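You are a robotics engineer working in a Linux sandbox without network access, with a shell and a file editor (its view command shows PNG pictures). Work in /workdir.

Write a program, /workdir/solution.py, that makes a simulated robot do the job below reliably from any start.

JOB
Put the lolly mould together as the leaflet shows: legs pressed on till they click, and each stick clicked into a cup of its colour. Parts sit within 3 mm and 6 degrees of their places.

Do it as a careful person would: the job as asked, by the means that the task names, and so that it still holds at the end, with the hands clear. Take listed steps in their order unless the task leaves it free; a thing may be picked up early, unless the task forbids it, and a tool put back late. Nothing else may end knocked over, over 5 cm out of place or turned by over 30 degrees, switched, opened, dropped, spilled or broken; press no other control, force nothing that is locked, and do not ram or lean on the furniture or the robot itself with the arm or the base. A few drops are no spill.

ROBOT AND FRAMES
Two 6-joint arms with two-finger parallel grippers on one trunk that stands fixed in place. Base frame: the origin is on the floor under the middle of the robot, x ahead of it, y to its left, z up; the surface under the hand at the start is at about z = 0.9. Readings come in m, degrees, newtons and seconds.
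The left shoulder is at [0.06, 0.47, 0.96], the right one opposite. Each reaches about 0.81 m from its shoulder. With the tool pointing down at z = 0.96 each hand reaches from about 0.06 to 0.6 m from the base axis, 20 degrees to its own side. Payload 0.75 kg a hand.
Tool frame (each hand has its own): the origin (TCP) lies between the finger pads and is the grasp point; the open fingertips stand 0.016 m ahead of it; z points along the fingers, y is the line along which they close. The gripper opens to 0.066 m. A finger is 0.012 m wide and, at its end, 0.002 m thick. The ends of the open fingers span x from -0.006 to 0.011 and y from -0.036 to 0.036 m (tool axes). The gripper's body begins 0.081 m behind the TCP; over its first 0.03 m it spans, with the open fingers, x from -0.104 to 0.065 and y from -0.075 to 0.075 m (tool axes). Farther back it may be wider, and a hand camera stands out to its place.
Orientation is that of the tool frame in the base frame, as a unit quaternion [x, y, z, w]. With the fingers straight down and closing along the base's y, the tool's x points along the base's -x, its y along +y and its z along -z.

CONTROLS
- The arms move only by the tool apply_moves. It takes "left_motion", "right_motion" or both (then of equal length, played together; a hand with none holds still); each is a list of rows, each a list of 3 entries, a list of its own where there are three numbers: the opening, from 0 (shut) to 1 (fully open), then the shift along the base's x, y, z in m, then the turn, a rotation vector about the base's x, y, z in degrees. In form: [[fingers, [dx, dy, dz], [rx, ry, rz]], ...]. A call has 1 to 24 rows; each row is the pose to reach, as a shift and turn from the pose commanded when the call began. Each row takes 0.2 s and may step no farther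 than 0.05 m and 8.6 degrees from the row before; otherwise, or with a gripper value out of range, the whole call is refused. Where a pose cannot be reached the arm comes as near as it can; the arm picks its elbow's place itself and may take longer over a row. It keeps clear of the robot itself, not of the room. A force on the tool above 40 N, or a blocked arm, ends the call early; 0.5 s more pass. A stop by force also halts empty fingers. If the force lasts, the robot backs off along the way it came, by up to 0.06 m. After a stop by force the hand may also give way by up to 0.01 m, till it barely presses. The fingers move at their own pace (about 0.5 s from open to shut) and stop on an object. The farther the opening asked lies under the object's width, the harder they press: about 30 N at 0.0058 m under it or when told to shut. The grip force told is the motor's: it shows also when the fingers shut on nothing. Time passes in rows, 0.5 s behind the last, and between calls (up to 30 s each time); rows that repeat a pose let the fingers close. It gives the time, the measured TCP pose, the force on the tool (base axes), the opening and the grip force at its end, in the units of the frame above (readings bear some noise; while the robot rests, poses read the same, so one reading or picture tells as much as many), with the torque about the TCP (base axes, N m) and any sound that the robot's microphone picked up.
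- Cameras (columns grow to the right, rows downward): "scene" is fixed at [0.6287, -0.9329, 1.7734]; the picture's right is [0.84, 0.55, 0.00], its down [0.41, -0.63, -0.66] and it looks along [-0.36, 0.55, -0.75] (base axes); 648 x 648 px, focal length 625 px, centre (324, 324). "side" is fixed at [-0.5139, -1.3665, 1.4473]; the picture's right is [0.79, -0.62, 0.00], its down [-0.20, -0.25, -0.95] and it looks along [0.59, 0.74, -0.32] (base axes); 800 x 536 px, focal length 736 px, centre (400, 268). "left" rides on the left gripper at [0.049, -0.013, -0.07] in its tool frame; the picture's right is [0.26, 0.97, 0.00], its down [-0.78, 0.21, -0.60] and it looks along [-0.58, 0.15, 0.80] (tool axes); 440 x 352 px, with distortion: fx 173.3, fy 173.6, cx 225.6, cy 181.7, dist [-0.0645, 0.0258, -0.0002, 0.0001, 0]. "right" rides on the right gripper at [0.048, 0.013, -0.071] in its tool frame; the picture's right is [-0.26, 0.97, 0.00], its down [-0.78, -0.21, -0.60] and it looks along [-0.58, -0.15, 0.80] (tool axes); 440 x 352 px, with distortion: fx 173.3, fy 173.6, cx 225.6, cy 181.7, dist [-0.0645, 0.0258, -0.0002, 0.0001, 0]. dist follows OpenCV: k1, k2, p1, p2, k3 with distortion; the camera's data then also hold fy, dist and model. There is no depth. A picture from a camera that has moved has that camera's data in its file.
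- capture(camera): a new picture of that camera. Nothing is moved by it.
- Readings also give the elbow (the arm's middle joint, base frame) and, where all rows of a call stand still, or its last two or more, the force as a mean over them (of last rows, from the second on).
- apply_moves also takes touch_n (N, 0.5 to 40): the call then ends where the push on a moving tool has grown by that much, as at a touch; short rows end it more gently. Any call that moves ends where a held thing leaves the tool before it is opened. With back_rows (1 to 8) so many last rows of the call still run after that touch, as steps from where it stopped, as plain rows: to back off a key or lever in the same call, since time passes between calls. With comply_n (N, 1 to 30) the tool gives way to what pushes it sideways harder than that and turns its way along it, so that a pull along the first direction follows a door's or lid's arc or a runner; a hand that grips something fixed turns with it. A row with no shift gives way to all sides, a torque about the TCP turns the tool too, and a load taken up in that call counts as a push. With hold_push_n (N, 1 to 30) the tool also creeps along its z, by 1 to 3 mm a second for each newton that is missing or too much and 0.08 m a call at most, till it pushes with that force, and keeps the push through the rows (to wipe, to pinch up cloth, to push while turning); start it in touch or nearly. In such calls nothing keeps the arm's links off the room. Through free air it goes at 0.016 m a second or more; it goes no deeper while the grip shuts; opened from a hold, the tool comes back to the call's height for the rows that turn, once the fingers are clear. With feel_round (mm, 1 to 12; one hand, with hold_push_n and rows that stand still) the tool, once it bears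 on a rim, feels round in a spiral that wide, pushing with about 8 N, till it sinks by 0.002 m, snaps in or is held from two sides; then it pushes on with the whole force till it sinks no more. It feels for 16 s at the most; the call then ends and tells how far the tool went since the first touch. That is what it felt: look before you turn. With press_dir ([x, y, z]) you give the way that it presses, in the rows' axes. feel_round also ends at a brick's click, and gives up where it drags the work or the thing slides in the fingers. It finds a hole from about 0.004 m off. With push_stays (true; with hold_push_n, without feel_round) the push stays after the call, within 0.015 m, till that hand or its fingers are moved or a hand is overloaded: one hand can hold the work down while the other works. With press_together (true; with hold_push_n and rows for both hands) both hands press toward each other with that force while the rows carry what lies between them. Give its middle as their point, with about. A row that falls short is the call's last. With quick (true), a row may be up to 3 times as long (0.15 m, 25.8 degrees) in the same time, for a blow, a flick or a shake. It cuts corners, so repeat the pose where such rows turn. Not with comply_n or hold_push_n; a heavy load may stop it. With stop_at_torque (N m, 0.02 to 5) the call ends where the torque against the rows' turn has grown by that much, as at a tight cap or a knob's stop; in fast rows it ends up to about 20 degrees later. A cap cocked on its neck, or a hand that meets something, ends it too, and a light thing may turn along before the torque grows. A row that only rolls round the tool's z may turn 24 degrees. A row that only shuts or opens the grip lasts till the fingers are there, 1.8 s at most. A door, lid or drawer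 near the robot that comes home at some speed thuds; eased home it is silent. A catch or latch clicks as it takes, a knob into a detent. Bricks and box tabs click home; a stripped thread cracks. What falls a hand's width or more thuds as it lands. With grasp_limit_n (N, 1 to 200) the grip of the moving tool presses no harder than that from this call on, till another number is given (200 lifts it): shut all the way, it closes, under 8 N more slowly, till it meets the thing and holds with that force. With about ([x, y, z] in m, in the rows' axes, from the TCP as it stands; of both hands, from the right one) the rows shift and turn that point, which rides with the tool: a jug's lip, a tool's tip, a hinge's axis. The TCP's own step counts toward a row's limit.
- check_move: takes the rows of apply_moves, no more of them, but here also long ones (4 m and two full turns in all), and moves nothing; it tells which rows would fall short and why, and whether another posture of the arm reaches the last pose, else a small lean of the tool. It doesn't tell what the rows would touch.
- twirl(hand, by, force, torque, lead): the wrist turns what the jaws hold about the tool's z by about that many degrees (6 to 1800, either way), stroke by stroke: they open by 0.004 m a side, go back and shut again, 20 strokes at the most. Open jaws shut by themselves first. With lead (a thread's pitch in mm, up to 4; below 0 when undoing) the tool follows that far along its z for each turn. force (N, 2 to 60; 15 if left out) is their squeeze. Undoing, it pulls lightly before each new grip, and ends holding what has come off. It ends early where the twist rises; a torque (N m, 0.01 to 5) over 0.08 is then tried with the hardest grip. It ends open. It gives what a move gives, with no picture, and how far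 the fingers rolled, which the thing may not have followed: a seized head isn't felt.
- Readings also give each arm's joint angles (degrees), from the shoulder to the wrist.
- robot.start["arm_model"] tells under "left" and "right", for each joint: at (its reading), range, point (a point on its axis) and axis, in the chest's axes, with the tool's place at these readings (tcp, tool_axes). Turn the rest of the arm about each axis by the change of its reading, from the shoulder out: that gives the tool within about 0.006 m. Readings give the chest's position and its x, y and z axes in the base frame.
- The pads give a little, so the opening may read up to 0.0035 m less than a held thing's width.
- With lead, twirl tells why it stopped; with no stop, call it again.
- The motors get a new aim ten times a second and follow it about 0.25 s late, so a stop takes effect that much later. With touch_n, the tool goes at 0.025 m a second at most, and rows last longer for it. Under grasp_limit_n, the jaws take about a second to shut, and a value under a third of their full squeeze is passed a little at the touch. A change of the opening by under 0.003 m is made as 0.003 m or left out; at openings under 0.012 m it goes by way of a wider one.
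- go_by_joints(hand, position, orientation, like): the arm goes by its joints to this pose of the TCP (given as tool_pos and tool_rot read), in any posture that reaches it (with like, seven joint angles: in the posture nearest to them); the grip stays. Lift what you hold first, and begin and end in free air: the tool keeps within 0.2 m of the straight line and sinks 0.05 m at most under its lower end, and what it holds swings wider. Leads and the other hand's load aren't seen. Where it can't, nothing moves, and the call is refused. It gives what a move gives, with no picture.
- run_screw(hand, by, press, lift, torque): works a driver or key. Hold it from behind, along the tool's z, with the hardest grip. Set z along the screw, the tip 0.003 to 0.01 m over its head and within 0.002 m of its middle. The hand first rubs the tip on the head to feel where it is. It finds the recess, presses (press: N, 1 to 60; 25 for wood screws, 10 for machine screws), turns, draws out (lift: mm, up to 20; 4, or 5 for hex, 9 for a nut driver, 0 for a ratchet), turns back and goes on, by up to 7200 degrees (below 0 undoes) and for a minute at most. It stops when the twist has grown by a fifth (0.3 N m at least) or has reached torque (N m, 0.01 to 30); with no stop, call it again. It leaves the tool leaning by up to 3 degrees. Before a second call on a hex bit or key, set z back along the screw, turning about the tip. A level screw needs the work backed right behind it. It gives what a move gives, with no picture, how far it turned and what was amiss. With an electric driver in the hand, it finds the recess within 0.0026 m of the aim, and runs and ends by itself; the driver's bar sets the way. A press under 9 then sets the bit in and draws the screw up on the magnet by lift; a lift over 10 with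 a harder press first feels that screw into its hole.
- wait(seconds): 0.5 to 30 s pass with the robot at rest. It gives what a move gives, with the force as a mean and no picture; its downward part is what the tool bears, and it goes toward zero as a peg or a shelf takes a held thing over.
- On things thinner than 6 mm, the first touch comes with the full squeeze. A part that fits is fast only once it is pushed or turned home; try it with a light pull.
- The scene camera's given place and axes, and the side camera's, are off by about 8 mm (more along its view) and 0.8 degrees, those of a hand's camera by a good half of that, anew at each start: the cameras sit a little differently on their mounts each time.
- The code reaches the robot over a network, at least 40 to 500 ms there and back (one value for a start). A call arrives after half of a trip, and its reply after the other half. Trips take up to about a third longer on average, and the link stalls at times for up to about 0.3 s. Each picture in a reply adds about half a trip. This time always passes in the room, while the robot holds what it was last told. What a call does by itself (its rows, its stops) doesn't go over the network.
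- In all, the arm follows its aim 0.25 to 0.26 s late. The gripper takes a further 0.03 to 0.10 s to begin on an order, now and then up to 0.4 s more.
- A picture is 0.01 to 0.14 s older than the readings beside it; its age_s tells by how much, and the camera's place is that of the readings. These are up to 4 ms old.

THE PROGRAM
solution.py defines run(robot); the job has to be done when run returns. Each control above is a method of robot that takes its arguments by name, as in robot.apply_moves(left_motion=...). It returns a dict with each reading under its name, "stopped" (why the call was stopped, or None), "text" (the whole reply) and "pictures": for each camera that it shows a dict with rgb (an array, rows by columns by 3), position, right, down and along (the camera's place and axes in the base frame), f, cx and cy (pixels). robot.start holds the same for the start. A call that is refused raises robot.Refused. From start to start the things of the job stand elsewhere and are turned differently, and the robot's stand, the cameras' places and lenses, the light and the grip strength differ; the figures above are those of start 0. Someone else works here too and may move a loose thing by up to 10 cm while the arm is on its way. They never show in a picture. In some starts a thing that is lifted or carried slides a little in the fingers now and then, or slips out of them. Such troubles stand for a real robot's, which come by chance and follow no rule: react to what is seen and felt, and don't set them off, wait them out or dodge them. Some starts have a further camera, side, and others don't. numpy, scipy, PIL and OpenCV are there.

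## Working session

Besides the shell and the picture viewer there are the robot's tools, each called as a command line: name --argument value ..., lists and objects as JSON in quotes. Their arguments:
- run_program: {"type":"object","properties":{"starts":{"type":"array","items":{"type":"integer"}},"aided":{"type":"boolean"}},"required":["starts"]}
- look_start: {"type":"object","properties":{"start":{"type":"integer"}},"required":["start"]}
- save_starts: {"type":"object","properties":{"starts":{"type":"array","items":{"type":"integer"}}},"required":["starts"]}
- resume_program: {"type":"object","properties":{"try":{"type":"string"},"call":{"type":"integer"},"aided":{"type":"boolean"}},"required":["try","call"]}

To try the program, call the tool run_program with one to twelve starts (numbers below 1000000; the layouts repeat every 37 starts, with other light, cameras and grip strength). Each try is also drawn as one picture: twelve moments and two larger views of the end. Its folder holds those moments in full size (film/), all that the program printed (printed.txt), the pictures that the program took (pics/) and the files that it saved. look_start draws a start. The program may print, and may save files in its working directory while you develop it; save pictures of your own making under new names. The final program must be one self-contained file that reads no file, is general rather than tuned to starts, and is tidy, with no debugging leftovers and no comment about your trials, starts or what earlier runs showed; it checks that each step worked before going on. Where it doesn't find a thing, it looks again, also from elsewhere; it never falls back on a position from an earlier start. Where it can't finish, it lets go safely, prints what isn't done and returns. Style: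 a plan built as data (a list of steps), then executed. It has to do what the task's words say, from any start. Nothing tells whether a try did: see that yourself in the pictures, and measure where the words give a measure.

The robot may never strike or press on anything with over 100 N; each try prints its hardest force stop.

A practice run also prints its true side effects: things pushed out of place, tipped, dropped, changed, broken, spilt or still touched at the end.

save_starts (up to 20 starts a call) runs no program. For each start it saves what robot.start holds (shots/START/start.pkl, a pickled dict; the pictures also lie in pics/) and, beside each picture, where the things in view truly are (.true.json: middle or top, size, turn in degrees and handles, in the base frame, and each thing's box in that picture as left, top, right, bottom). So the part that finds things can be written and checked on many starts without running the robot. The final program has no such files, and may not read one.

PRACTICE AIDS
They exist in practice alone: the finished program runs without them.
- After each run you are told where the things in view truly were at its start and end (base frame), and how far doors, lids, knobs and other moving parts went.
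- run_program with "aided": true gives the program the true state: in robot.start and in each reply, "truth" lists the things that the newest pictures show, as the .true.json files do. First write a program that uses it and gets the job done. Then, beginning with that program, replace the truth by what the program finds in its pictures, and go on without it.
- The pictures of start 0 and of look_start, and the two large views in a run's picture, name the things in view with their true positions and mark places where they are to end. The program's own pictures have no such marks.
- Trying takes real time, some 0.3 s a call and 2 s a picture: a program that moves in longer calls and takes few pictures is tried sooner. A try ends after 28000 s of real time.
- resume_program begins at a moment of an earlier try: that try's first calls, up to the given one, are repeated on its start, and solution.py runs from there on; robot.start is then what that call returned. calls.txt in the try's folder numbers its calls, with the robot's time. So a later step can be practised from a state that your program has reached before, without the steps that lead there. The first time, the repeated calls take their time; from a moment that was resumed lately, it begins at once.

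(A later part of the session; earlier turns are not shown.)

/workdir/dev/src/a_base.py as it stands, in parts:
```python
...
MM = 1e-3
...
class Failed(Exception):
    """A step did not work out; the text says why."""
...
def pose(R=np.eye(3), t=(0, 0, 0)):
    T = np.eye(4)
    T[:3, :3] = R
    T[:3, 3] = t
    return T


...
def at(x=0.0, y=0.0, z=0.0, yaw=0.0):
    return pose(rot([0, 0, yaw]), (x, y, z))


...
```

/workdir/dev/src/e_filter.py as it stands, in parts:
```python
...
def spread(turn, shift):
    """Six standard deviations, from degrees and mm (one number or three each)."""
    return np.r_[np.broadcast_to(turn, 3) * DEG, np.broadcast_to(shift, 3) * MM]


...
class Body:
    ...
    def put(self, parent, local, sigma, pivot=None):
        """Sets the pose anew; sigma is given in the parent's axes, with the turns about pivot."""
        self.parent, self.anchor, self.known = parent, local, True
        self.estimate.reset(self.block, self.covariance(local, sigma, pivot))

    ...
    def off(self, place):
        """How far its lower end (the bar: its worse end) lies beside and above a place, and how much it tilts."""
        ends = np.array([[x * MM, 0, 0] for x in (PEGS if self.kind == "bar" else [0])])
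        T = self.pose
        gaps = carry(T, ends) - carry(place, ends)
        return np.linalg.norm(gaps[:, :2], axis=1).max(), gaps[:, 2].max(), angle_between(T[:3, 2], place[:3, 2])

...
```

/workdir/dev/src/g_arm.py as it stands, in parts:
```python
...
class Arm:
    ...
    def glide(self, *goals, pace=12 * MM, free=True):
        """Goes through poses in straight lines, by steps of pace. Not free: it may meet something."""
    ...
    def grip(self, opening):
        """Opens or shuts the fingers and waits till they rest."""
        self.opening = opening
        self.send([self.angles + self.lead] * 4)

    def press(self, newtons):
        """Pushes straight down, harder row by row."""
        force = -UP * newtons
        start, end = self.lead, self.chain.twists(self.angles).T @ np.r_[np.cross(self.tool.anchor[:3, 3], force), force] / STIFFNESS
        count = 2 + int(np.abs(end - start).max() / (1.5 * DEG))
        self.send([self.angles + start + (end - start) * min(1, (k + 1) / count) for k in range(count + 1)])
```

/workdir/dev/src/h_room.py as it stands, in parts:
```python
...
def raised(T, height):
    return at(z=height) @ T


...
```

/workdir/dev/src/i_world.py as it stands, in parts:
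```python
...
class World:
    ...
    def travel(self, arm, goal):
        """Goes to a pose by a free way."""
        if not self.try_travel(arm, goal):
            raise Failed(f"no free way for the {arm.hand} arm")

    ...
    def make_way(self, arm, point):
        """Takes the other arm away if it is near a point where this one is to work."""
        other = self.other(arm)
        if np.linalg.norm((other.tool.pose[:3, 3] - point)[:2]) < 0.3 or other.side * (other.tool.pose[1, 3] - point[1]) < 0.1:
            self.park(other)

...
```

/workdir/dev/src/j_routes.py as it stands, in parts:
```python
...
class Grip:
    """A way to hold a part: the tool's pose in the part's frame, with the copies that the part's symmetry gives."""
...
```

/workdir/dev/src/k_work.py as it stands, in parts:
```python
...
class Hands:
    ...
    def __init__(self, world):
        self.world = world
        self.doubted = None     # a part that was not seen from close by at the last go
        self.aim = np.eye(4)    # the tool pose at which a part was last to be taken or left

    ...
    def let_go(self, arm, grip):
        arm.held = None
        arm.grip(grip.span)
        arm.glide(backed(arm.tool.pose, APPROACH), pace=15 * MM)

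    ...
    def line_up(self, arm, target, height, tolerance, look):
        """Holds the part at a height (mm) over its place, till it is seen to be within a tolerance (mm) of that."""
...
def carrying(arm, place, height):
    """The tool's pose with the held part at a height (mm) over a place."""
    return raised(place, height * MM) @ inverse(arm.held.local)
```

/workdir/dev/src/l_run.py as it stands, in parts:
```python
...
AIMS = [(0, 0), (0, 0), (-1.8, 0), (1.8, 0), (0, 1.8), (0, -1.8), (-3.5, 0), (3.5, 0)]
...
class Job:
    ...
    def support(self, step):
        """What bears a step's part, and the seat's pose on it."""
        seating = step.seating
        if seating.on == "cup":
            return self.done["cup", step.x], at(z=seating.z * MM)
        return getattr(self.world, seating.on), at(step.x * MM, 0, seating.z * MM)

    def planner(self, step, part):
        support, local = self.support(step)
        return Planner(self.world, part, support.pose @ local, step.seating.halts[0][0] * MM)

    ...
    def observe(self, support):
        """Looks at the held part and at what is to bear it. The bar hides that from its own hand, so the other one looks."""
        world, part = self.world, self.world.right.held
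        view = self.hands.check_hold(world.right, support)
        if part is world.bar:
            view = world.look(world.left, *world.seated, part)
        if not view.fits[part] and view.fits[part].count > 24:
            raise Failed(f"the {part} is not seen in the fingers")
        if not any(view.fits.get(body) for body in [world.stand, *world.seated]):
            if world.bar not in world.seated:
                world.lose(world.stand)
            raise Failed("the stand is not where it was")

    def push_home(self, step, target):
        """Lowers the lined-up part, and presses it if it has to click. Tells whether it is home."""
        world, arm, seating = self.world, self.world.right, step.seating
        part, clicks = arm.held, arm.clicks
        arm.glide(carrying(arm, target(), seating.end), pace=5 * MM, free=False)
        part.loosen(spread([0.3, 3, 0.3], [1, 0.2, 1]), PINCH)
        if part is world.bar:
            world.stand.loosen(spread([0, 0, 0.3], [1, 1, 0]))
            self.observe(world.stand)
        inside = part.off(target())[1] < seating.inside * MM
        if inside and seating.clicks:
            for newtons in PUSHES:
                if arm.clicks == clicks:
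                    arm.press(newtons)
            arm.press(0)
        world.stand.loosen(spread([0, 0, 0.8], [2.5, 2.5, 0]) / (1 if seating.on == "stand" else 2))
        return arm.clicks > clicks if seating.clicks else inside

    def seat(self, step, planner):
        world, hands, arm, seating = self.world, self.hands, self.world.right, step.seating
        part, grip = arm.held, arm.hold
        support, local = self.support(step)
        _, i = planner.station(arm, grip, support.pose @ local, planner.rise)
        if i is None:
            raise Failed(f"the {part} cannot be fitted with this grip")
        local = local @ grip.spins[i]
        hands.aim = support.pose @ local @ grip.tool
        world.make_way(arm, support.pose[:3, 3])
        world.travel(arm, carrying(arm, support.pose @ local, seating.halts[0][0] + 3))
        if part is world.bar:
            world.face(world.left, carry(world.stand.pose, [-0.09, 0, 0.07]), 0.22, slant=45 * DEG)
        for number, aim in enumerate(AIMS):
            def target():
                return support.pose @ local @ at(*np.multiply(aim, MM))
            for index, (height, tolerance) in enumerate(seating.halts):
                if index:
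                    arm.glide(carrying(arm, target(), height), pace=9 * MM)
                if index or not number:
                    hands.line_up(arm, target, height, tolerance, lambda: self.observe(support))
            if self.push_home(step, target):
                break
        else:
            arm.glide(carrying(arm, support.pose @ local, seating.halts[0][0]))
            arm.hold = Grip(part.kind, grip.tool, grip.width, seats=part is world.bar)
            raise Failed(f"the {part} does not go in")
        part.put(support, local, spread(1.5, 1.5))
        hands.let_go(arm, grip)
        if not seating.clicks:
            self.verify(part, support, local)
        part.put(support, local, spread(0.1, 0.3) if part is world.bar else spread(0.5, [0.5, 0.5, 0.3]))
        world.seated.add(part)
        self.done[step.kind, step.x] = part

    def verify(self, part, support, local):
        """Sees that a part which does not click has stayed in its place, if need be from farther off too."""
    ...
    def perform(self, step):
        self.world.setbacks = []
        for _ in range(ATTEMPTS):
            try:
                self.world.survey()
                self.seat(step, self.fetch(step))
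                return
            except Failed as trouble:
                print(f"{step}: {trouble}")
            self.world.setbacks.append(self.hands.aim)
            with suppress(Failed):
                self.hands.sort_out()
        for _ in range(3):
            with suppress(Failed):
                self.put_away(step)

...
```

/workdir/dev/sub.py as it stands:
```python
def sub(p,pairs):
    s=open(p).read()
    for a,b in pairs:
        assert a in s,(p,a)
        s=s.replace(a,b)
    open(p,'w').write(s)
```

```bash
cd /workdir/dev; python3 - <<'E'
from sub import sub
sub('src/k_work.py',[('''        self.doubted = None     # a part that was not seen from close by at the last go
''','''        self.doubted = None     # a part that has had its look from close by, and is trusted if the next one fails too
''')])
sub('src/l_run.py',[('''        if not view.fits[part] and view.fits[part].count > 24:
            raise Failed(f"the {part} is not seen in the fingers")
''','''        trusted, self.hands.doubted = part is self.hands.doubted, part
        if not trusted and not view.fits[part] and view.fits[part].count > 24:
            raise Failed(f"the {part} is not seen in the fingers")
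'''),
('''        arm.glide(carrying(arm, target(), seating.end), pace=5 * MM, free=False)
''','''        with suppress(Failed):
            arm.glide(carrying(arm, target(), seating.end), pace=5 * MM, free=False)
'''),
('''                if arm.clicks == clicks:
                    arm.press(newtons)
''','''                if arm.clicks == clicks:
                    with suppress(Failed):
                        arm.press(newtons)
'''),
('''    def seat(self, step, planner):
        world, hands, arm, seating = self.world, self.hands, self.world.right, step.seating
''','''    def insert(self, step, support, local):
        """Lines the held part up and pushes it home, feeling round its place if it does not go in."""
        arm = self.world.right
        for number, aim in enumerate(AIMS):
            def target():
                return support.pose @ local @ at(*np.multiply(aim, MM))
            for index, (height, tolerance) in enumerate(step.seating.halts):
                if index:
                    arm.glide(carrying(arm, target(), height), pace=9 * MM)
                if index or not number:
                    self.hands.line_up(arm, target, height, tolerance, lambda: self.observe(support))
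            if self.push_home(step, target):
                return
        arm.hold = Grip(step.kind, arm.hold.tool, arm.hold.width, seats=step.kind == "bar")
        raise Failed(f"the {arm.held} does not go in")

    def seat(self, step, planner):
        world, hands, arm = self.world, self.hands, self.world.right
'''),
('''        world.travel(arm, carrying(arm, support.pose @ local, seating.halts[0][0] + 3))
''','''        world.travel(arm, carrying(arm, support.pose @ local, planner.rise / MM + 3))
'''),
('''        for number, aim in enumerate(AIMS):
            def target():
                return support.pose @ local @ at(*np.multiply(aim, MM))
            for index, (height, tolerance) in enumerate(seating.halts):
                if index:
                    arm.glide(carrying(arm, target(), height), pace=9 * MM)
                if index or not number:
                    hands.line_up(arm, target, height, tolerance, lambda: self.observe(support))
            if self.push_home(step, target):
                break
        else:
            arm.glide(carrying(arm, support.pose @ local, seating.halts[0][0]))
            arm.hold = Grip(part.kind, grip.tool, grip.width, seats=part is world.bar)
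            raise Failed(f"the {part} does not go in")
        part.put(support, local, spread(1.5, 1.5))
        hands.let_go(arm, grip)
        if not seating.clicks:
            self.verify(part, support, local)
''','''        try:
            self.insert(step, support, local)
        except Failed:
            arm.glide(raised(arm.tool.pose, max(0, planner.rise - part.off(support.pose @ local)[1])))
            raise
        part.put(support, local, spread(1.5, 1.5))
        hands.let_go(arm, grip)
        world.make_way(arm, support.pose[:3, 3])
        if not step.seating.clicks:
            self.verify(part, support, local)
''')])
E
python3 mock.py 6; python3 build.py
```

```text
6 cpu 30 calls 211 pics 68 robot 469 s []
1958 lines
```

run_program --starts '[32,5]' --aided true

```text
start 32: the program ran to its end; ended at 999 s after 504 calls; force stops 0; side effects: none; picture: runs/007_start32/film.png
truly, at the start (base frame, m): mould stand middle [0.536, -0.145, 0.908], turned -88.0 degrees; holder bar middle [0.456, 0.27, 0.919], turned -90.0 degrees; lolly cup middle [0.577, 0.3, 0.943], turned -90.0 degrees; lolly cup middle [0.577, 0.12, 0.943], turned -90.0 degrees; lolly cup middle [0.577, 0.42, 0.943], turned -90.0 degrees; lolly cup middle [0.577, 0.24, 0.943], turned -90.0 degrees; lolly cup middle [0.577, 0.36, 0.943], turned -90.0 degrees; lolly cup middle [0.577, 0.18, 0.943], turned -90.0 degrees; stand leg middle [0.453, 0.461, 0.955], turned -90.0 degrees; stand leg middle [0.453, 0.079, 0.955], turned -90.0 degrees; lolly stick middle [0.517, 0.18, 0.951], turned -90.0 degrees; lolly stick middle [0.517, 0.36, 0.951], turned -90.0 degrees; lolly stick middle [0.517, 0.24, 0.951], turned -90.0 degrees; lolly stick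 middle [0.517, 0.42, 0.951], turned -90.0 degrees; lolly stick middle [0.422, -0.031, 0.92], turned -176.0 degrees; lolly stick middle [0.517, 0.3, 0.951], turned -90.0 degrees
truly, at the end (base frame, m): mould stand middle [0.527, -0.141, 0.908], turned -92.0 degrees; holder bar middle [0.526, -0.141, 0.991], turned -92.0 degrees; lolly cup middle [0.526, -0.119, 0.971], turned -138.0 degrees; lolly cup middle [0.523, -0.206, 0.971], turned -159.0 degrees; lolly cup middle [0.528, -0.031, 0.971], turned -122.0 degrees; lolly cup middle [0.522, -0.251, 0.971], turned -167.0 degrees; lolly cup middle [0.529, -0.076, 0.971], turned -115.0 degrees; lolly cup middle [0.524, -0.162, 0.971], turned -113.0 degrees; stand leg middle [0.531, 0.005, 0.953], turned -137.0 degrees; stand leg middle [0.522, -0.287, 0.953], turned -137.0 degrees; lolly stick middle [0.522, -0.251, 1.006], turned 119.0 degrees; lolly stick middle [0.529, -0.076, 1.006], turned -161.0 degrees; lolly stick middle [0.524, -0.162, 1.006], turned 103.0 degrees; lolly stick middle [0.526, -0.119, 1.006], turned -169.0 degrees; lolly stick middle [0.523, -0.206, 1.006], turned 74.0 degrees; lolly stick middle [0.528, -0.031, 1.006], turned 58.0 degrees
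leg at 146 mm: the leg has slid in the fingers
leg at 146 mm: the stand is not where it was
leg at 146 mm: the stand is not where it was
leg at 146 mm: the stand is not where it was
leg at 146 mm: the stand is not where it was
yellow stick at 66 mm: the stand is not where it was
yellow stick at 66 mm: the stand is not where it was
yellow stick at 66 mm: the stand is not where it was
yellow stick at 66 mm: the stand is not where it was
yellow stick at 66 mm: the stand is not where it was
yellow stick at 66 mm: the stand is not where it was
yellow stick at 66 mm: the stand is not where it was
yellow stick at 66 mm: the stand is not where it was
Not done: yellow stick at 66 mm
calls 504 robot s 999.0 real s 2083

start 5: the program ran to its end; ended at 232 s after 91 calls; force stops 0; side effects: none; picture: runs/007_start5/film.png
truly, at the start (base frame, m): mould stand middle [0.416, -0.168, 0.908], turned -90.0 degrees; holder bar middle [0.356, 0.27, 0.919], turned -90.0 degrees; lolly cup middle [0.477, 0.3, 0.943], turned -90.0 degrees; lolly cup middle [0.477, 0.12, 0.943], turned -90.0 degrees; lolly cup middle [0.477, 0.42, 0.943], turned -90.0 degrees; lolly cup middle [0.477, 0.24, 0.943], turned -90.0 degrees; lolly cup middle [0.477, 0.36, 0.943], turned -90.0 degrees; lolly cup middle [0.299, 0.084, 0.939], turned -3.0 degrees; stand leg middle [0.353, 0.461, 0.955], turned -90.0 degrees; stand leg middle [0.353, 0.079, 0.955], turned -90.0 degrees; lolly stick middle [0.417, 0.18, 0.951], turned -90.0 degrees; lolly stick middle [0.417, 0.36, 0.951], turned -90.0 degrees; lolly stick middle [0.417, 0.24, 0.951], turned -90.0 degrees; lolly stick middle [0.417, 0.42, 0.951], turned -90.0 degrees; lolly stick middle [0.321, -0.074, 0.92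], turned 133.0 degrees; lolly stick middle [0.417, 0.3, 0.951], turned -90.0 degrees
truly, at the end (base frame, m): mould stand middle [0.415, -0.166, 0.908], turned -91.0 degrees; holder bar middle [0.39, 0.07, 0.944], turned 89.0 degrees; lolly cup middle [0.477, 0.305, 0.943], turned -90.0 degrees; lolly cup middle [0.475, 0.125, 0.943], turned -91.0 degrees; lolly cup middle [0.478, 0.425, 0.943], turned -90.0 degrees; lolly cup middle [0.476, 0.245, 0.943], turned -90.0 degrees; lolly cup middle [0.477, 0.365, 0.943], turned -90.0 degrees; lolly cup middle [0.299, 0.084, 0.939], turned -3.0 degrees; stand leg middle [0.418, -0.02, 0.953], turned -136.0 degrees; stand leg middle [0.413, -0.312, 0.953], turned 89.0 degrees; lolly stick middle [0.417, 0.184, 0.952], turned -92.0 degrees; lolly stick middle [0.416, 0.363, 0.951], turned -90.0 degrees; lolly stick middle [0.419, 0.247, 0.951], turned -90.0 degrees; lolly stick middle [0.416, 0.423, 0.951], turned -90.0 degrees; lolly stick middle [0.321, -0.074, 0.92], turned 133.0 degrees; lolly stick middle [0.416, 0.303, 0.952], turned -91.0 degrees
bar at 0 mm: the left arm stopped: stopped in row 4 (left hand): the held thing left the tool; the commanded pose is now the measured one
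bar at 0 mm: the bar cannot be fitted with this grip
bar at 0 mm: no bar could be taken
bar at 0 mm: no bar could be taken
bar at 0 mm: no bar could be taken
bar at 0 mm: no bar could be taken
bar at 0 mm: no bar could be taken
bar at 0 mm: no bar could be taken
Not done: bar at 0 mm, pink cup at -110 mm, yellow cup at -66 mm, teal cup at -22 mm, pink cup at 22 mm, yellow cup at 66 mm, teal cup at 110 mm, pink stick at -110 mm, yellow stick at -66 mm, teal stick at -22 mm, pink stick at 22 mm, yellow stick at 66 mm, teal stick at 110 mm
calls 91 robot s 231.8 real s 511
```

```bash
cd /workdir/runs; cut -c1-210 007_start5/trace.txt | sed -n '1,200p'
```

```text
   0     0  inspect left [370. 170. 900.]
   3     5    watch l  err [0. 0. 0.] [0. 0. 0.] 
   3     5    search bar True [351.6 270.2 914. ]
   3     5    search pink cup True [461.4 291.4 931.2]
   3     5    search yellow cup False 
   3     5    search yellow stick False 
   3     5    search teal cup False 
   3     5    search teal cup False 
   3     5    missing ['yellow stick', 'teal cup', 'yellow cup', 'teal cup']
   3     5  inspect right [ 408.1 -139.5  900. ]
   5    17    watch r bar 1.00/47/1.0 kit 1.00/33/0.6 err [-0.4  0.8 -1. ] [3.1 1.4 3.8] 
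   5    17    search stand True [ 414.1 -166.3  900. ]
   5    17    search yellow cup False 
   5    17    search yellow stick True [ 319.9 -117.3  935.3]
   5    17    search teal cup True [297.7  82.9 900.5]
   5    17    missing ['teal cup', 'yellow cup']
   5    17  inspect left [424.7 210.2 930. ]
   7    29    watch l kit 0.82/309/0.8 bar 1.00/248/1.8 stand 0.84/25/2.1 err [-0.8 -1.   0.9] [0.5 0.9 0.2] 
   7    29    missing []
   7    29 FETCH leg at 146 mm real 62
   7    29  take right leg lean 32 w 18 [351.7  81.  905.8]
  10    37    watch r kit 0.95/60/1.1 bar 1.00/54/1.0 stand 1.00/17/2.8 leg 0.95/78/1.3 err [-1.2  0.6 -0.5] [ 2.6 -1.  -0.1] 
  11    40    glide r miss [0.5 1.2 0.2] [ 0.2 -0.1  0.1] F [ -5.7 -11.   -2. ]
  12    42    grip r gap 16.3 F [-3.1 -8.8 -0.2]
  13    44    glide r miss [ 1.1 -0.3  2.1] [ 0.  -0.3 -0.4] F [-3.4 -5.6 -4.7]
  13    44 SEAT leg at 146 mm
  16    55    watch r stand 0.92/60/0.6 leg 0.86/79/0.7 err [ 1.  -0.1 -1.6] [-1.7 -4.   0.8]  held [-0.4 -0.1  0.3] [ 0.7 -0.1 -0.9]
  16    55    off 1.3 up 41.7 tilt 0.8 [-0.8 -1.  41.7]
  17    58    glide r miss [-0.3  0.1  0.4] [ 0.2 -0.1 -0.1] F [1.6 0.9 2.6]
  18    58    watch r stand 0.98/66/0.9 leg 0.85/78/0.5 err [ 1.5  0.  -1.5] [-2.  -3.2  1. ]  held [-0.5  0.1  0.3] [ 0.5 -0.2 -0.5]
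  18    58    off 0.5 up 19.1 tilt 0.7 [ 0.5 -0.1 19.1]
  19    61    glide r miss [-0.3 -0.1 -1.5] [-0.1  0.1  0.2] F [1.8 0.4 2.1]
  19    61    off 0.5 up 5.5 tilt 0.2 [-0.4 -0.3  5.5]
  20    62    REPLY None ['heard: snap']
  20    62    press (24,) F [ 0.5 -2.4 19.1] pos [ 415.7 -309.9  981.2]
  21    64    press (0,) F [-1.5  0.  -0.3] pos [ 415.5 -309.9  981.5]
  21    64   PUSHED leg True
  22    66    grip r gap 32.6 F [-1.5 -1.1 -0.7]
  23    68    glide r miss [-1.9 -1.3 -1.6] [-0.1  0.4  0.1] F [-8.6 -6.  -3. ]
  23    68 FETCH leg at -146 mm real 148
  23    68  take left leg lean 32 w 18 [350.3 460.8 906. ]
  25    71    watch l bar 1.00/131/1.1 kit 0.93/94/1.3 leg 0.94/78/1.5 err [-0.7 -0.8  2.2] [-0.1  0.8 -1.2] 
  26    74    glide l miss [-0.9  0.9 -0.8] [ 0.1  0.1 -0.3] F [ 0.3 -0.4  3. ]
  27    76    grip l gap 16.7 F [-0.6 -1.3  4.9]
  28    78    glide l miss [-0.   0.4  0.6] [0.  0.1 0.1] F [ 0.8  0.5 -4.2]
  28    78  set down [478.7  30.4 899.6]
  30    84    watch l stand 0.88/82/0.8 kit 1.00/26/0.7 leg 0.95/86/0.7 err [-0.7 -0.6  1.8] [-1.2 -4.4 -1.4]  held [ 0.6  0.1 -0.4] [-1.6  0.2  0.3]
  30    84    off 4.4 up 32.7 tilt 0.7 [-3.7 -2.3 32.7]
  31    88    glide l miss [2.3 0.1 2.1] [-0.2 -0.1  0.3] F [ 0.1 -0.3  6. ]
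  32    89    glide l miss [2.  0.4 2.1] [-0.5 -0.5  0.4] F [ 7.9 -8.7  3.3]
  33    90    glide l miss [1.  0.6 2.2] [-0.2 -0.3 -0.1] F [-3.1  5.4  1.4]
  34    92    grip l gap 31.7 F [-2.5  1.4 -1.6]
  35    94    glide l miss [-1.8  0.4 -7.1] [ 0.7  0.7 -0.2] F [ 7.5 -7.6  1.1]
  35    94  take right leg lean 42 w 18 [480.1  30.7 899.6]
  39   106    watch r kit 0.92/147/0.9 bar 1.00/54/0.8 stand 1.00/19/2.7 leg 0.89/84/0.5 err [-0.2  1.3  0.1] [ 3.9 -6.   1.3] 
  40   109    glide r miss [0.8 0.6 0.3] [ 0.1 -0.2  0. ] F [-8.3 -8.7 -1.5]
  41   111    grip r gap 16.5 F [-5.9 -8.1  1. ]
  42   113    glide r miss [-0.2  0.2  2.4] [ 0.3 -0.1 -0.1] F [-0.3 -0.3 -4.5]
  42   113 SEAT leg at -146 mm
  44   115    watch r bar 0.98/212/0.8 kit 0.97/173/1.8 stand 0.95/56/1.1 leg 0.91/87/0.7 err [0.2 1.3 0.2] [ 3.6 -6.2  0.9]  held [-0.6  0.2  0.5] [ 1.6 -0.3 -1.5]
  44   115    off 2.2 up 39.3 tilt 0.8 [-1.7  1.5 39.3]
  45   118    glide r miss [-0.4 -0.  -0.5] [-0.3  0.3 -0.1] F [0.8 0.6 2.9]
  46   118    watch r bar 0.96/182/0.9 kit 0.96/160/0.6 stand 0.98/54/0.5 leg 0.93/87/0.1 err [0.3 1.3 0.2] [ 3.6 -6.6  1.4]  held [-0.6  0.3  0.5] [ 1.6 -0.3 -1.5]
  46   118    off 0.7 up 18.1 tilt 0.5 [-0.3 -0.7 18.1]
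  47   120    glide r miss [ 0.2  0.9 -0.8] [-0.2  0.1  0.2] F [1. 1. 3.]
  47   120    off 0.6 up 6.2 tilt 0.3 [-0.   0.6  6.2]
  48   122    REPLY None ['heard: snap']
  48   122    press (24,) F [ 2.8  3.5 19.6] pos [409.  -16.4 985.3]
  49   124    press (0,) F [-0.2 -0.5  1.2] pos [409.  -16.6 986.1]
  49   124   PUSHED leg True
  50   126    grip r gap 31.5 F [-1.5 -1.2 -0.7]
  51   128    glide r miss [ 0.2  0.1 -0.3] [0.3 0.1 0.1] F [4.7 7.5 0.3]
  51   128 FETCH bar at 0 mm real 290
  51   128  take left bar lean -0 w 14 [355.  269.6 914.4]
  53   132    watch l bar 0.94/286/0.6 kit 0.83/102/1.4 err [-1.1 -0.9  1.7] [-0.3  0.   0.1] 
  54   134    glide l miss [-0.2  0.3 -1.8] [0.2 0.3 0.4] F [-0.1  0.1  2.5]
  55   136    grip l gap 10.8 F [ 2.4 -0.3  5.7]
  56   138    glide l miss [-0.6  0.  -1.2] [ 0.   0.3 -0. ] F [ 1.5 -0.2 -4.5]
  56   138  hand over
  58   144    REPLY stopped in row 4 (left hand): the held thing left the tool; the commanded pose is now the measured one ['stopped in row 4 (left hand): the held thing left the tool; the commanded pose is now
  58   144 !! FAILED the left arm stopped: stopped in row 4 (left hand): the held thing left the tool; the commanded pose is now the measured one
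  59   146    grip l gap 0.0 F [-0.2  0.6 -0.2]
  60   147    grip l gap 27.9 F [ 1.6 -1.   1.4]
  61   149    glide l miss [-0.3  0.3 -0.7] [0.1 0.1 0.1] F [ 0.4  0.3 -4.1]
  61   149  inspect left [357.3 269.3 929.8]
  63   151    watch l kit 0.96/204/0.3 stand 0.00/10/0.0! err [-0.8 -1.1  1.2] [ 0.1 -0.5 -0.4] 
  63   151    missing ['bar']
  63   151    search bar True [355.9 275.6 914.4]
  63   151 FETCH bar at 0 mm real 342
  63   151  take left bar lean -0 w 14 [355.9 275.6 914.4]
  65   160    watch l bar 0.93/361/0.4 kit 1.00/141/1.0 err [-0.6 -1.2  1.6] [ 0.4 -1.3  0.1] 
  66   162    glide l miss [-0.5  0.8 -1.5] [0.1 0.1 0.2] F [ 1.  -2.3  2.4]
  67   164    grip l gap 10.8 F [-2.  -0.6  3.9]
  68   166    glide l miss [-1.   1.8 -1.7] [ 0.3  0.2 -0. ] F [-0.1  0.  -4.5]
  68   166  hand over
  71   176    watch l kit 0.92/62/2.0 stand 1.00/22/2.8 bar 0.96/250/1.0 err [1.1 1.  0.6] [0.3 7.3 0.4]  held [ 0.7  0.6 -0.3] [-0.7  0.1  0.4]
  73   181    watch r kit 1.00/59/1.7 bar 0.98/395/2.9 err [-1.8 -0.5 -0.9] [ 4.7 -3.2 -6.3] 
  74   184    glide r miss [ 1.4  2.8 -1. ] [ 0.1 -0.4  0.4] F [ -6.6 -10.2  -3.4]
  75   185    glide r miss [ 1.4  0.5 -0. ] [ 0.5 -0.3 -0.5] F [ 9.3 10.9  1.7]
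  76   187    grip r gap 47.5 F [ 4.   5.9 -0.2]
  77   190    grip l gap 27.9 F [-4.8  4.9 -4. ]
  78   191    glide l miss [1.4 0.1 1.5] [ 0.2  0.  -0.2] F [-7.4  6.2 -5.9]
  80   199 SEAT bar at 0 mm
  80   199 !! FAILED the bar cannot be fitted with this grip
  81   201    grip r gap 47.5 F [2.6 4.9 0.1]
  81   201 FETCH bar at 0 mm real 444
  81   201 !! FAILED no bar could be taken
  82   204    grip r gap 47.5 F [ 2.6  3.1 -0.3]
  82   204 FETCH bar at 0 mm real 450
  82   204 !! FAILED no bar could be taken
  83   206    grip r gap 47.5 F [2.4 4.  0.1]
  83   206 FETCH bar at 0 mm real 456
  83   206 !! FAILED no bar could be taken
  84   209    grip r gap 47.5 F [ 2.5  1.4 -0.4]
  84   209 FETCH bar at 0 mm real 462
  84   209 !! FAILED no bar could be taken
  85   211    grip r gap 47.5 F [ 1.6  2.9 -0.2]
  85   211 FETCH bar at 0 mm real 467
  85   211 !! FAILED no bar could be taken
  86   213    grip r gap 47.5 F [ 2.2  2.9 -0.7]
  86   213 FETCH bar at 0 mm real 472
  86   213 !! FAILED no bar could be taken
  87   216    grip r gap 47.5 F [ 2.   1.9 -0.5]
  88   222    REPLY stopped in row 24 (right hand): the held thing left the tool; the commanded pose is now the measured one ['stopped in row 24 (right hand): the held thing left the tool; the commanded pose is
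  88   222 !! FAILED the right arm stopped: stopped in row 24 (right hand): the held thing left the tool; the commanded pose is now the measured one
  89   225    grip r gap 62.5 F [-2.9 -3.1 -1.3]
  90   226    glide r miss [ 0.1 -0.5 -2.2] [ 0.   0.3 -0.3] F [ 5.4  7.5 -1.4]
  91   232 END real 511
```

View /workdir/runs/007_start5/film.png

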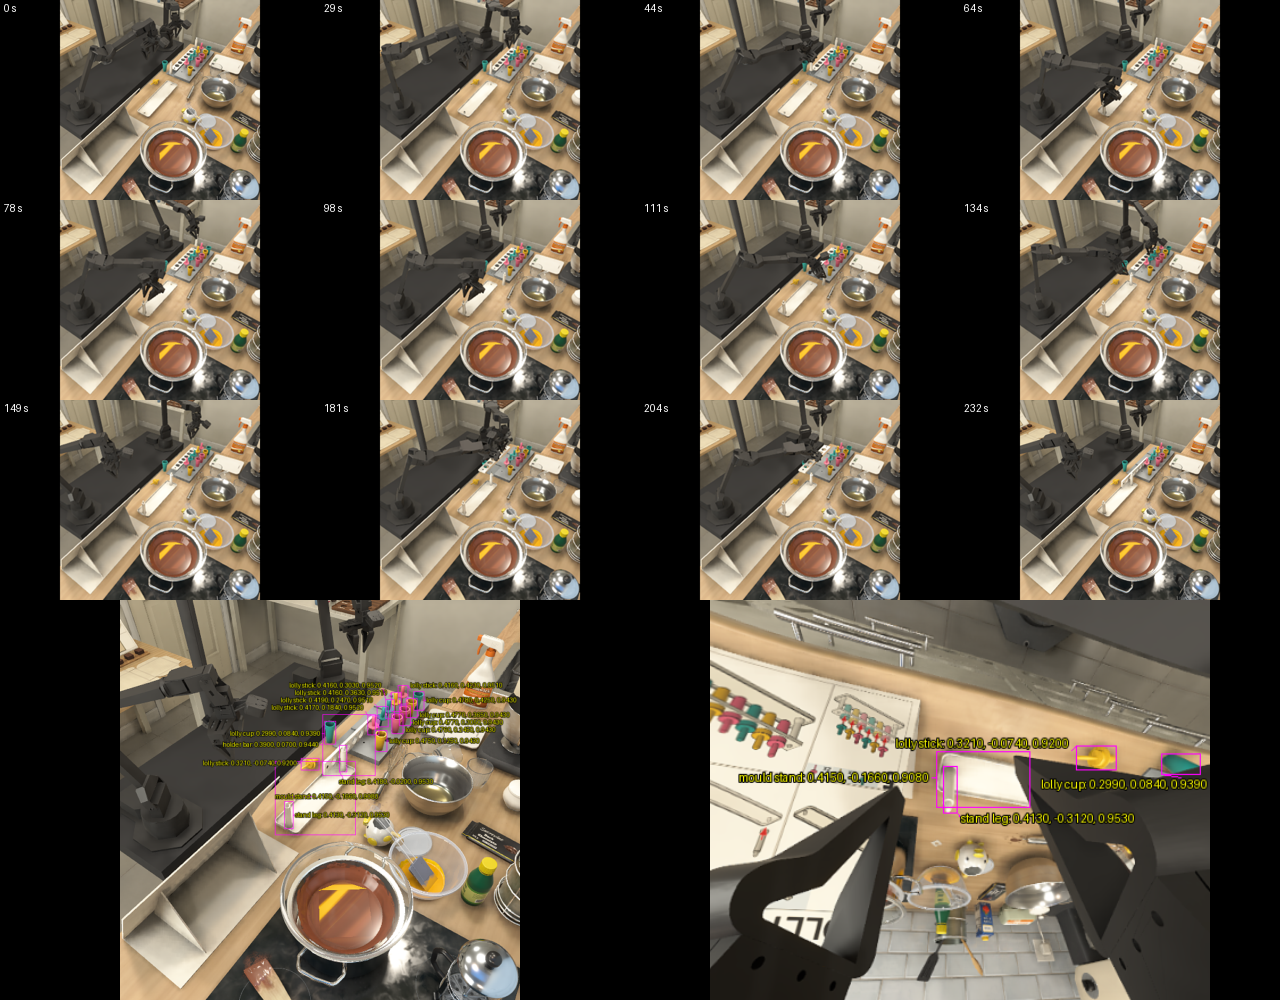

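```bash
cd /workdir/runs; cut -c1-200 007_start32/trace.txt | sed -n '1,110p'
```

```text
   0     0  inspect left [370. 170. 900.]
   3     8    watch l  err [0. 0. 0.] [0. 0. 0.] 
   3     8    search bar True [458.8 268.5 914. ]
   3     8    search yellow cup False 
   3     8    search yellow stick True [451.9  -0.5 935.2]
   3     8    search yellow cup False 
   3     8    search yellow stick False 
   3     8    missing ['yellow stick', 'pink stick', 'yellow cup', 'teal cup']
   3     8  inspect right [ 504.  -142.2  900. ]
   5    21    watch r kit 0.89/38/2.2 bar 1.00/57/2.3 err [-4.5  1.3 -0.8] [ 5.7  3.6 -6.7] 
   5    21    search stand True [ 534.9 -145.   900.1]
   5    21    missing ['yellow stick', 'pink stick', 'yellow cup', 'teal cup']
   5    21  inspect left [531.1 209.2 930. ]
   7    30    watch l kit 0.79/311/1.5 bar 1.00/246/2.2 stand 0.94/33/2.3 err [ 1.  -0.6 -0.7] [-1.2 -0.2 -0.1] 
   7    30    missing []
   7    30 FETCH leg at 146 mm real 64
   7    30  take right leg lean 50 w 18 [452.4  80.  905.8]
  10    37    watch r bar 0.24/259/2.4! kit 0.58/142/4.3! stand 0.94/50/4.3 leg 0.93/81/1.2 err [-1.5 -0.   4.2] [ -1.4 -15.4  -5.7] 
  12    39    watch r bar 0.97/256/1.8 kit 0.86/118/2.0 stand 0.94/48/1.2 leg 0.85/92/0.9 err [-1.6 -0.8  4.3] [ -2.  -13.9  -6.2] 
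  13    42    glide r miss [-0.8  0.2 -2. ] [-0.   0.2  0. ] F [ -6.4 -10.8  -0.9]
  14    44    grip r gap 16.6 F [-7.2 -9.3 -0.7]
  15    46    glide r miss [-0.9  0.6  1.6] [-0.1 -0.1  0.2] F [ 0.3 -1.2 -4.3]
  15    46 SEAT leg at 146 mm
  17    50    watch r stand 1.00/31/1.6 leg 0.92/93/0.6 err [-0.7  2.5  4.1] [  4.7 -15.9   1.9]  held [ 0.5 -0.  -0.6] [-2.2 -0.1 -0.9]
  17    50    off 5.2 up 40.7 tilt 1.0 [-0.8 -5.2 40.7]
  18    52    glide r miss [ 0.8  0.1 -0.2] [-0.1  0.3 -0.1] F [1.1 0.6 2.1]
  19    52    watch r stand 0.94/64/1.1 leg 0.86/94/0.5 err [-0.4  2.2  4.2] [  3.4 -16.7   0.2]  held [ 0.5 -0.2 -0.6] [-2.  -0.  -1.1]
  19    52    off 2.2 up 20.1 tilt 0.1 [-2.1  0.6 20.1]
  20    54    glide r miss [ 0.  -0.2 -1.6] [-0.4  0.2  0.3] F [-6.6 -3.  -1.8]
  20    54    off 0.7 up 17.4 tilt 0.4 [-0.2 -0.7 17.4]
  21    56    glide r miss [2.  0.8 9.4] [ 0.1 -1.4  0.4] F [ 1.  -0.6  8.8]
  21    56    off 4.0 up 16.5 tilt 1.4 [ 3.9  1.  16.5]
  21    56   PUSHED leg False
  22    57    glide r miss [-0.7  0.4 -2.6] [0.1 0.1 0. ] F [ 0.8 -0.1 -0.8]
  23    57    watch r stand 0.92/66/0.9 leg 0.85/94/1.2 err [-0.3  2.2  4.1] [  2.6 -16.7  -0.1]  held [ 0.2  1.7 -0.3] [-2.4 -0.  -0.9]
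  23    57    off 1.3 up 17.3 tilt 2.1 [-0.6  1.1 17.3]
  24    58    glide r miss [-0.4 -0.8  0.4] [ 0.5  0.  -0.1] F [ 7.   3.9 -0.5]
  24    58    off 0.6 up 19.4 tilt 0.5 [-0.5 -0.2 19.4]
  25    60    glide r miss [ 1.5  1.3 10.1] [ 0.  -1.2  0.5] F [-1.  -0.9  8.7]
  25    60    off 3.3 up 17.2 tilt 1.2 [ 3.   1.3 17.2]
  25    60   PUSHED leg False
  26    61    glide r miss [-0.4  0.4 -1.8] [-0.   0.1  0.3] F [2.2 0.5 0.6]
  27    61    watch r stand 0.97/62/0.8 leg 0.83/93/0.6 err [0.1 2.3 4. ] [  2.4 -17.6   0.2]  held [ 0.1  2.8 -0.2] [-2.5 -0.  -1.1]
  27    61    off 0.8 up 18.0 tilt 1.2 [-0.2  0.8 18. ]
  28    64    glide r miss [ 1.7  0.7 10.5] [ 0.1 -1.   0.2] F [1.2 0.5 9.7]
  28    64    off 3.2 up 17.6 tilt 1.0 [ 3.   0.9 17.6]
  28    64   PUSHED leg False
  29    65    glide r miss [-1.4  0.5 -1.2] [0.2 0.2 0. ] F [-5.2 -2.6 -0.1]
  30    65    watch r stand 0.98/58/0.4 leg 0.87/95/0.7 err [0.3 2.4 3.9] [  2.1 -18.    0.3]  held [ 0.1  4.6 -0.1] [-2.7 -0.  -1.1]
  30    65    off 3.7 up 18.2 tilt 2.2 [-3.6  0.8 18.2]
  31    66    glide r miss [ 0.6 -0.6  0.1] [-0.4  0.3  0. ] F [ 7.1  4.1 -0.3]
  31    66    off 1.2 up 19.0 tilt 0.5 [ 0.3 -1.2 19. ]
  32    68    glide r miss [ 3.2  0.2 10.3] [ 0.1 -1.5 -0.1] F [-0.1 -1.5  9.9]
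  32    68    off 5.1 up 17.4 tilt 1.5 [ 5.1  0.3 17.4]
  32    68   PUSHED leg False
  33    69    glide r miss [ 0.2 -1.1 -1.4] [-0.1 -0.1 -0.3] F [ 1.6 -0.6 -1.9]
  34    69    watch r stand 0.98/50/1.4 leg 0.86/95/1.1 err [0.8 2.4 3.9] [  1.7 -19.6   0.6]  held [ 0.   7.7 -0.1] [-2.9 -0.1 -1. ]
  34    69    off 1.4 up 18.4 tilt 2.9 [ 0.9 -1.  18.4]
  35    71    glide r miss [-0.4  1.   0. ] [0.4 0.3 0.2] F [ 5.7  3.8 -0.5]
  35    71    off 1.7 up 19.0 tilt 0.5 [-0.7  1.6 19. ]
  36    72    glide r miss [-0.5  0.8 -0.5] [-0.2 -0.2 -0.3] F [ 1.4 -0.1  3.2]
  36    72    off 0.6 up 18.5 tilt 0.3 [-0.3  0.5 18.5]
  37    73    glide r miss [ 2.9  1.3 10.8] [ 0.1 -1.2  0.4] F [-1.5  0.2  9.9]
  37    73    off 4.7 up 17.9 tilt 1.2 [ 4.5  1.5 17.9]
  37    73   PUSHED leg False
  38    74    glide r miss [-0.6  2.5 -1.1] [0.  0.3 0.4] F [4.5 4.5 0.9]
  39    74    watch r stand 1.00/48/1.3 leg 0.84/89/1.2 err [1.3 2.2 3.7] [  1.3 -21.    1. ]  held [ 0.1 10.5 -0.1] [-3.2 -0.1 -0.8]
  39    74 !! FAILED the leg has slid in the fingers
  39    74    off 2.5 up 18.3 tilt 3.0 [-0.3  2.5 18.3]
  40    77    glide r miss [-1.2 -2.3 -1.3] [-0.2  0.  -0.1] F [-0.7  0.7 -4.4]
  41    78    grip r gap 16.3 F [-0.5 -0.6 -4.2]
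  41    78 FETCH leg at 146 mm real 202
  41    78 SEAT leg at 146 mm
  43    82    watch r leg 0.90/90/0.8 err [ 2.6  4.8 -1.2] [  4.4 -12.6  12.8]  held [ 0.1  0.8 -0.1] [-0.6 -0.   0.8]
  43    82 !! FAILED the stand is not where it was
  43    82    off 1.0 up 39.8 tilt 0.8 [ 0.9  0.5 39.8]
  44    83    glide r miss [-0.   0.1 -0.3] [ 0.  -0.2 -0.1] F [-1.1 -0.4 -0.2]
  45    85    grip r gap 16.3 F [-1.6 -1.1 -0.1]
  45    85  inspect right [ 531.8 -147.4  900. ]
  47    90    watch r bar 1.00/95/1.8 kit 1.00/42/0.6 leg 0.89/89/1.8 err [-5.7  0.2 -1.6] [ 1.  -1.4 -2.7]  held [-0.2 -1.3  0.3] [ 0.2 -0.  -0.1]
  47    90    search stand True [ 528.9 -145.9  900.1]
  47    90    missing []
  47    90 FETCH leg at 146 mm real 238
  47    90 SEAT leg at 146 mm
  49    98    watch r leg 0.91/88/0.3 err [2.  4.6 1. ] [  6.2 -19.9  10. ]  held [-0.2 -0.9  0.3] [ 0.2 -0.1  0.1]
  49    98 !! FAILED the stand is not where it was
  49    98    off 0.9 up 41.9 tilt 0.4 [ 0.2  0.8 41.9]
  50   100    glide r miss [0.1 0.  0.7] [0. 0. 0.] F [ 5.1  4.7 -0.8]
  51   101    grip r gap 16.3 F [ 5.3  4.3 -1.3]
  51   101  inspect right [ 528.9 -145.9  900. ]
  53   105    watch r kit 1.00/44/1.1 bar 0.96/26/1.1 leg 0.91/88/0.4 err [-5.4  2.3 -2. ] [ 1.4 -2.1  1.1]  held [-0.2 -1.   0.3] [ 0.5 -0.2 -0. ]
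  53   105    search stand True [ 528.5 -145.8  900.1]
  53   105    missing []
  53   105 FETCH leg at 146 mm real 281
  53   105 SEAT leg at 146 mm
  55   113    watch r leg 0.84/86/0.7 err [ 2.7  5.2 -1.9] [  6.2 -13.4  14.2]  held [-0.1 -0.2  0.2] [ 0.2 -0.1  0.7]
  55   113 !! FAILED the stand is not where it was
  55   113    off 1.9 up 40.4 tilt 1.0 [ 1.4  1.4 40.4]
  56   115    glide r miss [-0.6 -0.9 -0.8] [-0.3 -0.2 -0.3] F [1.9 2.2 1.5]
  57   116    grip r gap 16.3 F [2.1 2.  1.7]
  57   116  inspect right [ 528.5 -145.8  900. ]
  59   121    watch r kit 0.98/46/0.8 bar 0.96/26/0.6 leg 0.92/87/0.7 err [-5.5  2.4 -1.8] [ 1.4 -1.5  1.1]  held [-0.1 -0.8  0.2] [ 0.7 -0.2  0.2]
  59   121    search stand True [ 528.7 -145.4  900.1]
  59   121    missing []
  59   121 FETCH leg at 146 mm real 322
  59   121 SEAT leg at 146 mm
  61   128    watch r leg 0.81/94/1.6 err [2.2 4.9 0.8] [  7.4 -20.3  10.7]  held [-0.2 -3.8  0.3] [ 0.  -0.1 -0.1]
  61   128 !! FAILED the stand is not where it was
  61   128    off 4.2 up 44.7 tilt 3.5 [ 3.9 -1.5 44.7]
  62   130    glide r miss [0.1 0.2 1.7] [ 0.3 -0.4  0.2] F [ 5.6  4.4 -1. ]
```

```bash
cd /workdir/dev; cat show.py cmp.py; sed -n '55,60p;86,90p' ../runs/007_start5/calls.txt | cut -c1-250
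```

```text
"show.py RUN n1 n2 ... : overlays of the estimate after these capture calls"
from lib import *
import sys
_here=os.path.dirname(os.path.abspath(__file__))
def load(run): return pickle.load(open(glob.glob(f'/workdir/runs/{run}*/log.pkl')[0],'rb'))
_h=open(_here+'/hook.py').read(); _NOW=[0,0]
exec(_h[_h.index('def _bodies'):_h.index('def _wrap')])
class Fake:
    class Refused(Exception): pass
    def __init__(s,d): s.start=d
def job_at(L,n,first=False):
    sts=[e['state'] for e in L if e['kind']=='state' and e['state']['n']>=n]; sts=[s for s in sts if s['n']==sts[0]['n']]
    job=Job(Fake(L[0]['reply'])); _restore(job,sts[0 if first else -1]); return job
def call(L,n): return next(e for e in L if e.get('n')==n)
def overlay(L,n,s=2,crop=None,bare=False):
    e=call(L,n); h=e['kw']['camera']; p=e['reply']['pictures'][h]; W=job_at(L,n,True).world; arm=W.arms[HANDS.index(h)]
    B=[] if bare else [b for b in W.bodies() if b.drawn and b.kind!='tool']
    im=draw(View(p),arm.camera,B,W.bodies(),s=s,rgb=p['rgb'])
    if crop: im=im[int(crop[1]*s):int(crop[3]*s),int(crop[0]*s):int(crop[2]*s)].copy()
    cv2.putText(im,str(n),(4,16),0,.55,(255,255,255),2); return im
if __name__=='__main__':
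    kw=dict(a.split('=') for a in sys.argv[2:] if '=' in a); L=load(sys.argv[1])
    ims=[overlay(L,int(n),float(kw.get('s',1.6)),eval(kw.get('crop','None')),'bare' in kw) for n in sys.argv[2:] if '=' not in n]
    cv2.imwrite('/workdir/v/a.png',tile(ims,int(kw.get('c',2))))
"cmp.py RUN from to: estimate minus truth (mm) at each look"
from show import *
NAME={'stand':'mould stand','bar':'holder bar','cup':'lolly cup','stick':'lolly stick','leg':'stand leg'}
H={'stand':17,'bar':10,'cup':78,'stick':95,'leg':98}
def diff(b,truth):
    c=carry(b.pose,[0,0,H[b.kind]*MM/2]); ts=[t for t in truth if t['name']==NAME[b.kind]]
    if not ts: return None
    t=min(ts,key=lambda t:np.linalg.norm(c-t['centre'])); d=(c-t['centre'])/MM
    if np.linalg.norm(d)>30: return None
    x='%s%s'%(b.kind[:3],d)
    if b.kind in('stand','bar'): x+='y%+.1f'%((yaw_of(b.pose)/DEG-t['yaw']+90)%180-90)
    if b.kind!='stand': x+='t%.1f/%.1f'%(angle_between(b.pose[:3,2],UP)/DEG,t['tilt'])
    return x
if __name__=='__main__':
    np.set_printoptions(precision=1,suppress=True,floatmode='fixed',sign='+')
    L=load(sys.argv[1]); a,b=int(sys.argv[2]),int(sys.argv[3])
    for e in L:
        if e['kind']=='capture' and a<=e['n']<=b:
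            W=job_at(L,e['n'],True).world; arm=W.arms[HANDS.index(e['kw']['camera'])]
            near=min((p for p in W.parts if p.known and p.kind!='bar'),key=lambda p:np.linalg.norm(carry(p.pose,[0,0,.07])-arm.tool.pose[:3,3]),default=W.bar)
            print(e['n'],arm.hand[0],'*' if arm.held else ' ',' '.join(filter(None,[diff(x,e['reply']['truth']) for x in (W.stand,W.bar,near) if x.known])),'cam',arm.camera.local[:3,3]/MM)
55 136.1 s apply_moves
56 138.0 s apply_moves
57 141.6 s apply_moves
58 143.9 s apply_moves
59 145.5 s apply_moves
60 147.4 s apply_moves
86 213.4 s apply_moves
87 215.8 s apply_moves
88 222.3 s apply_moves
89 224.8 s apply_moves
90 226.5 s apply_moves
```

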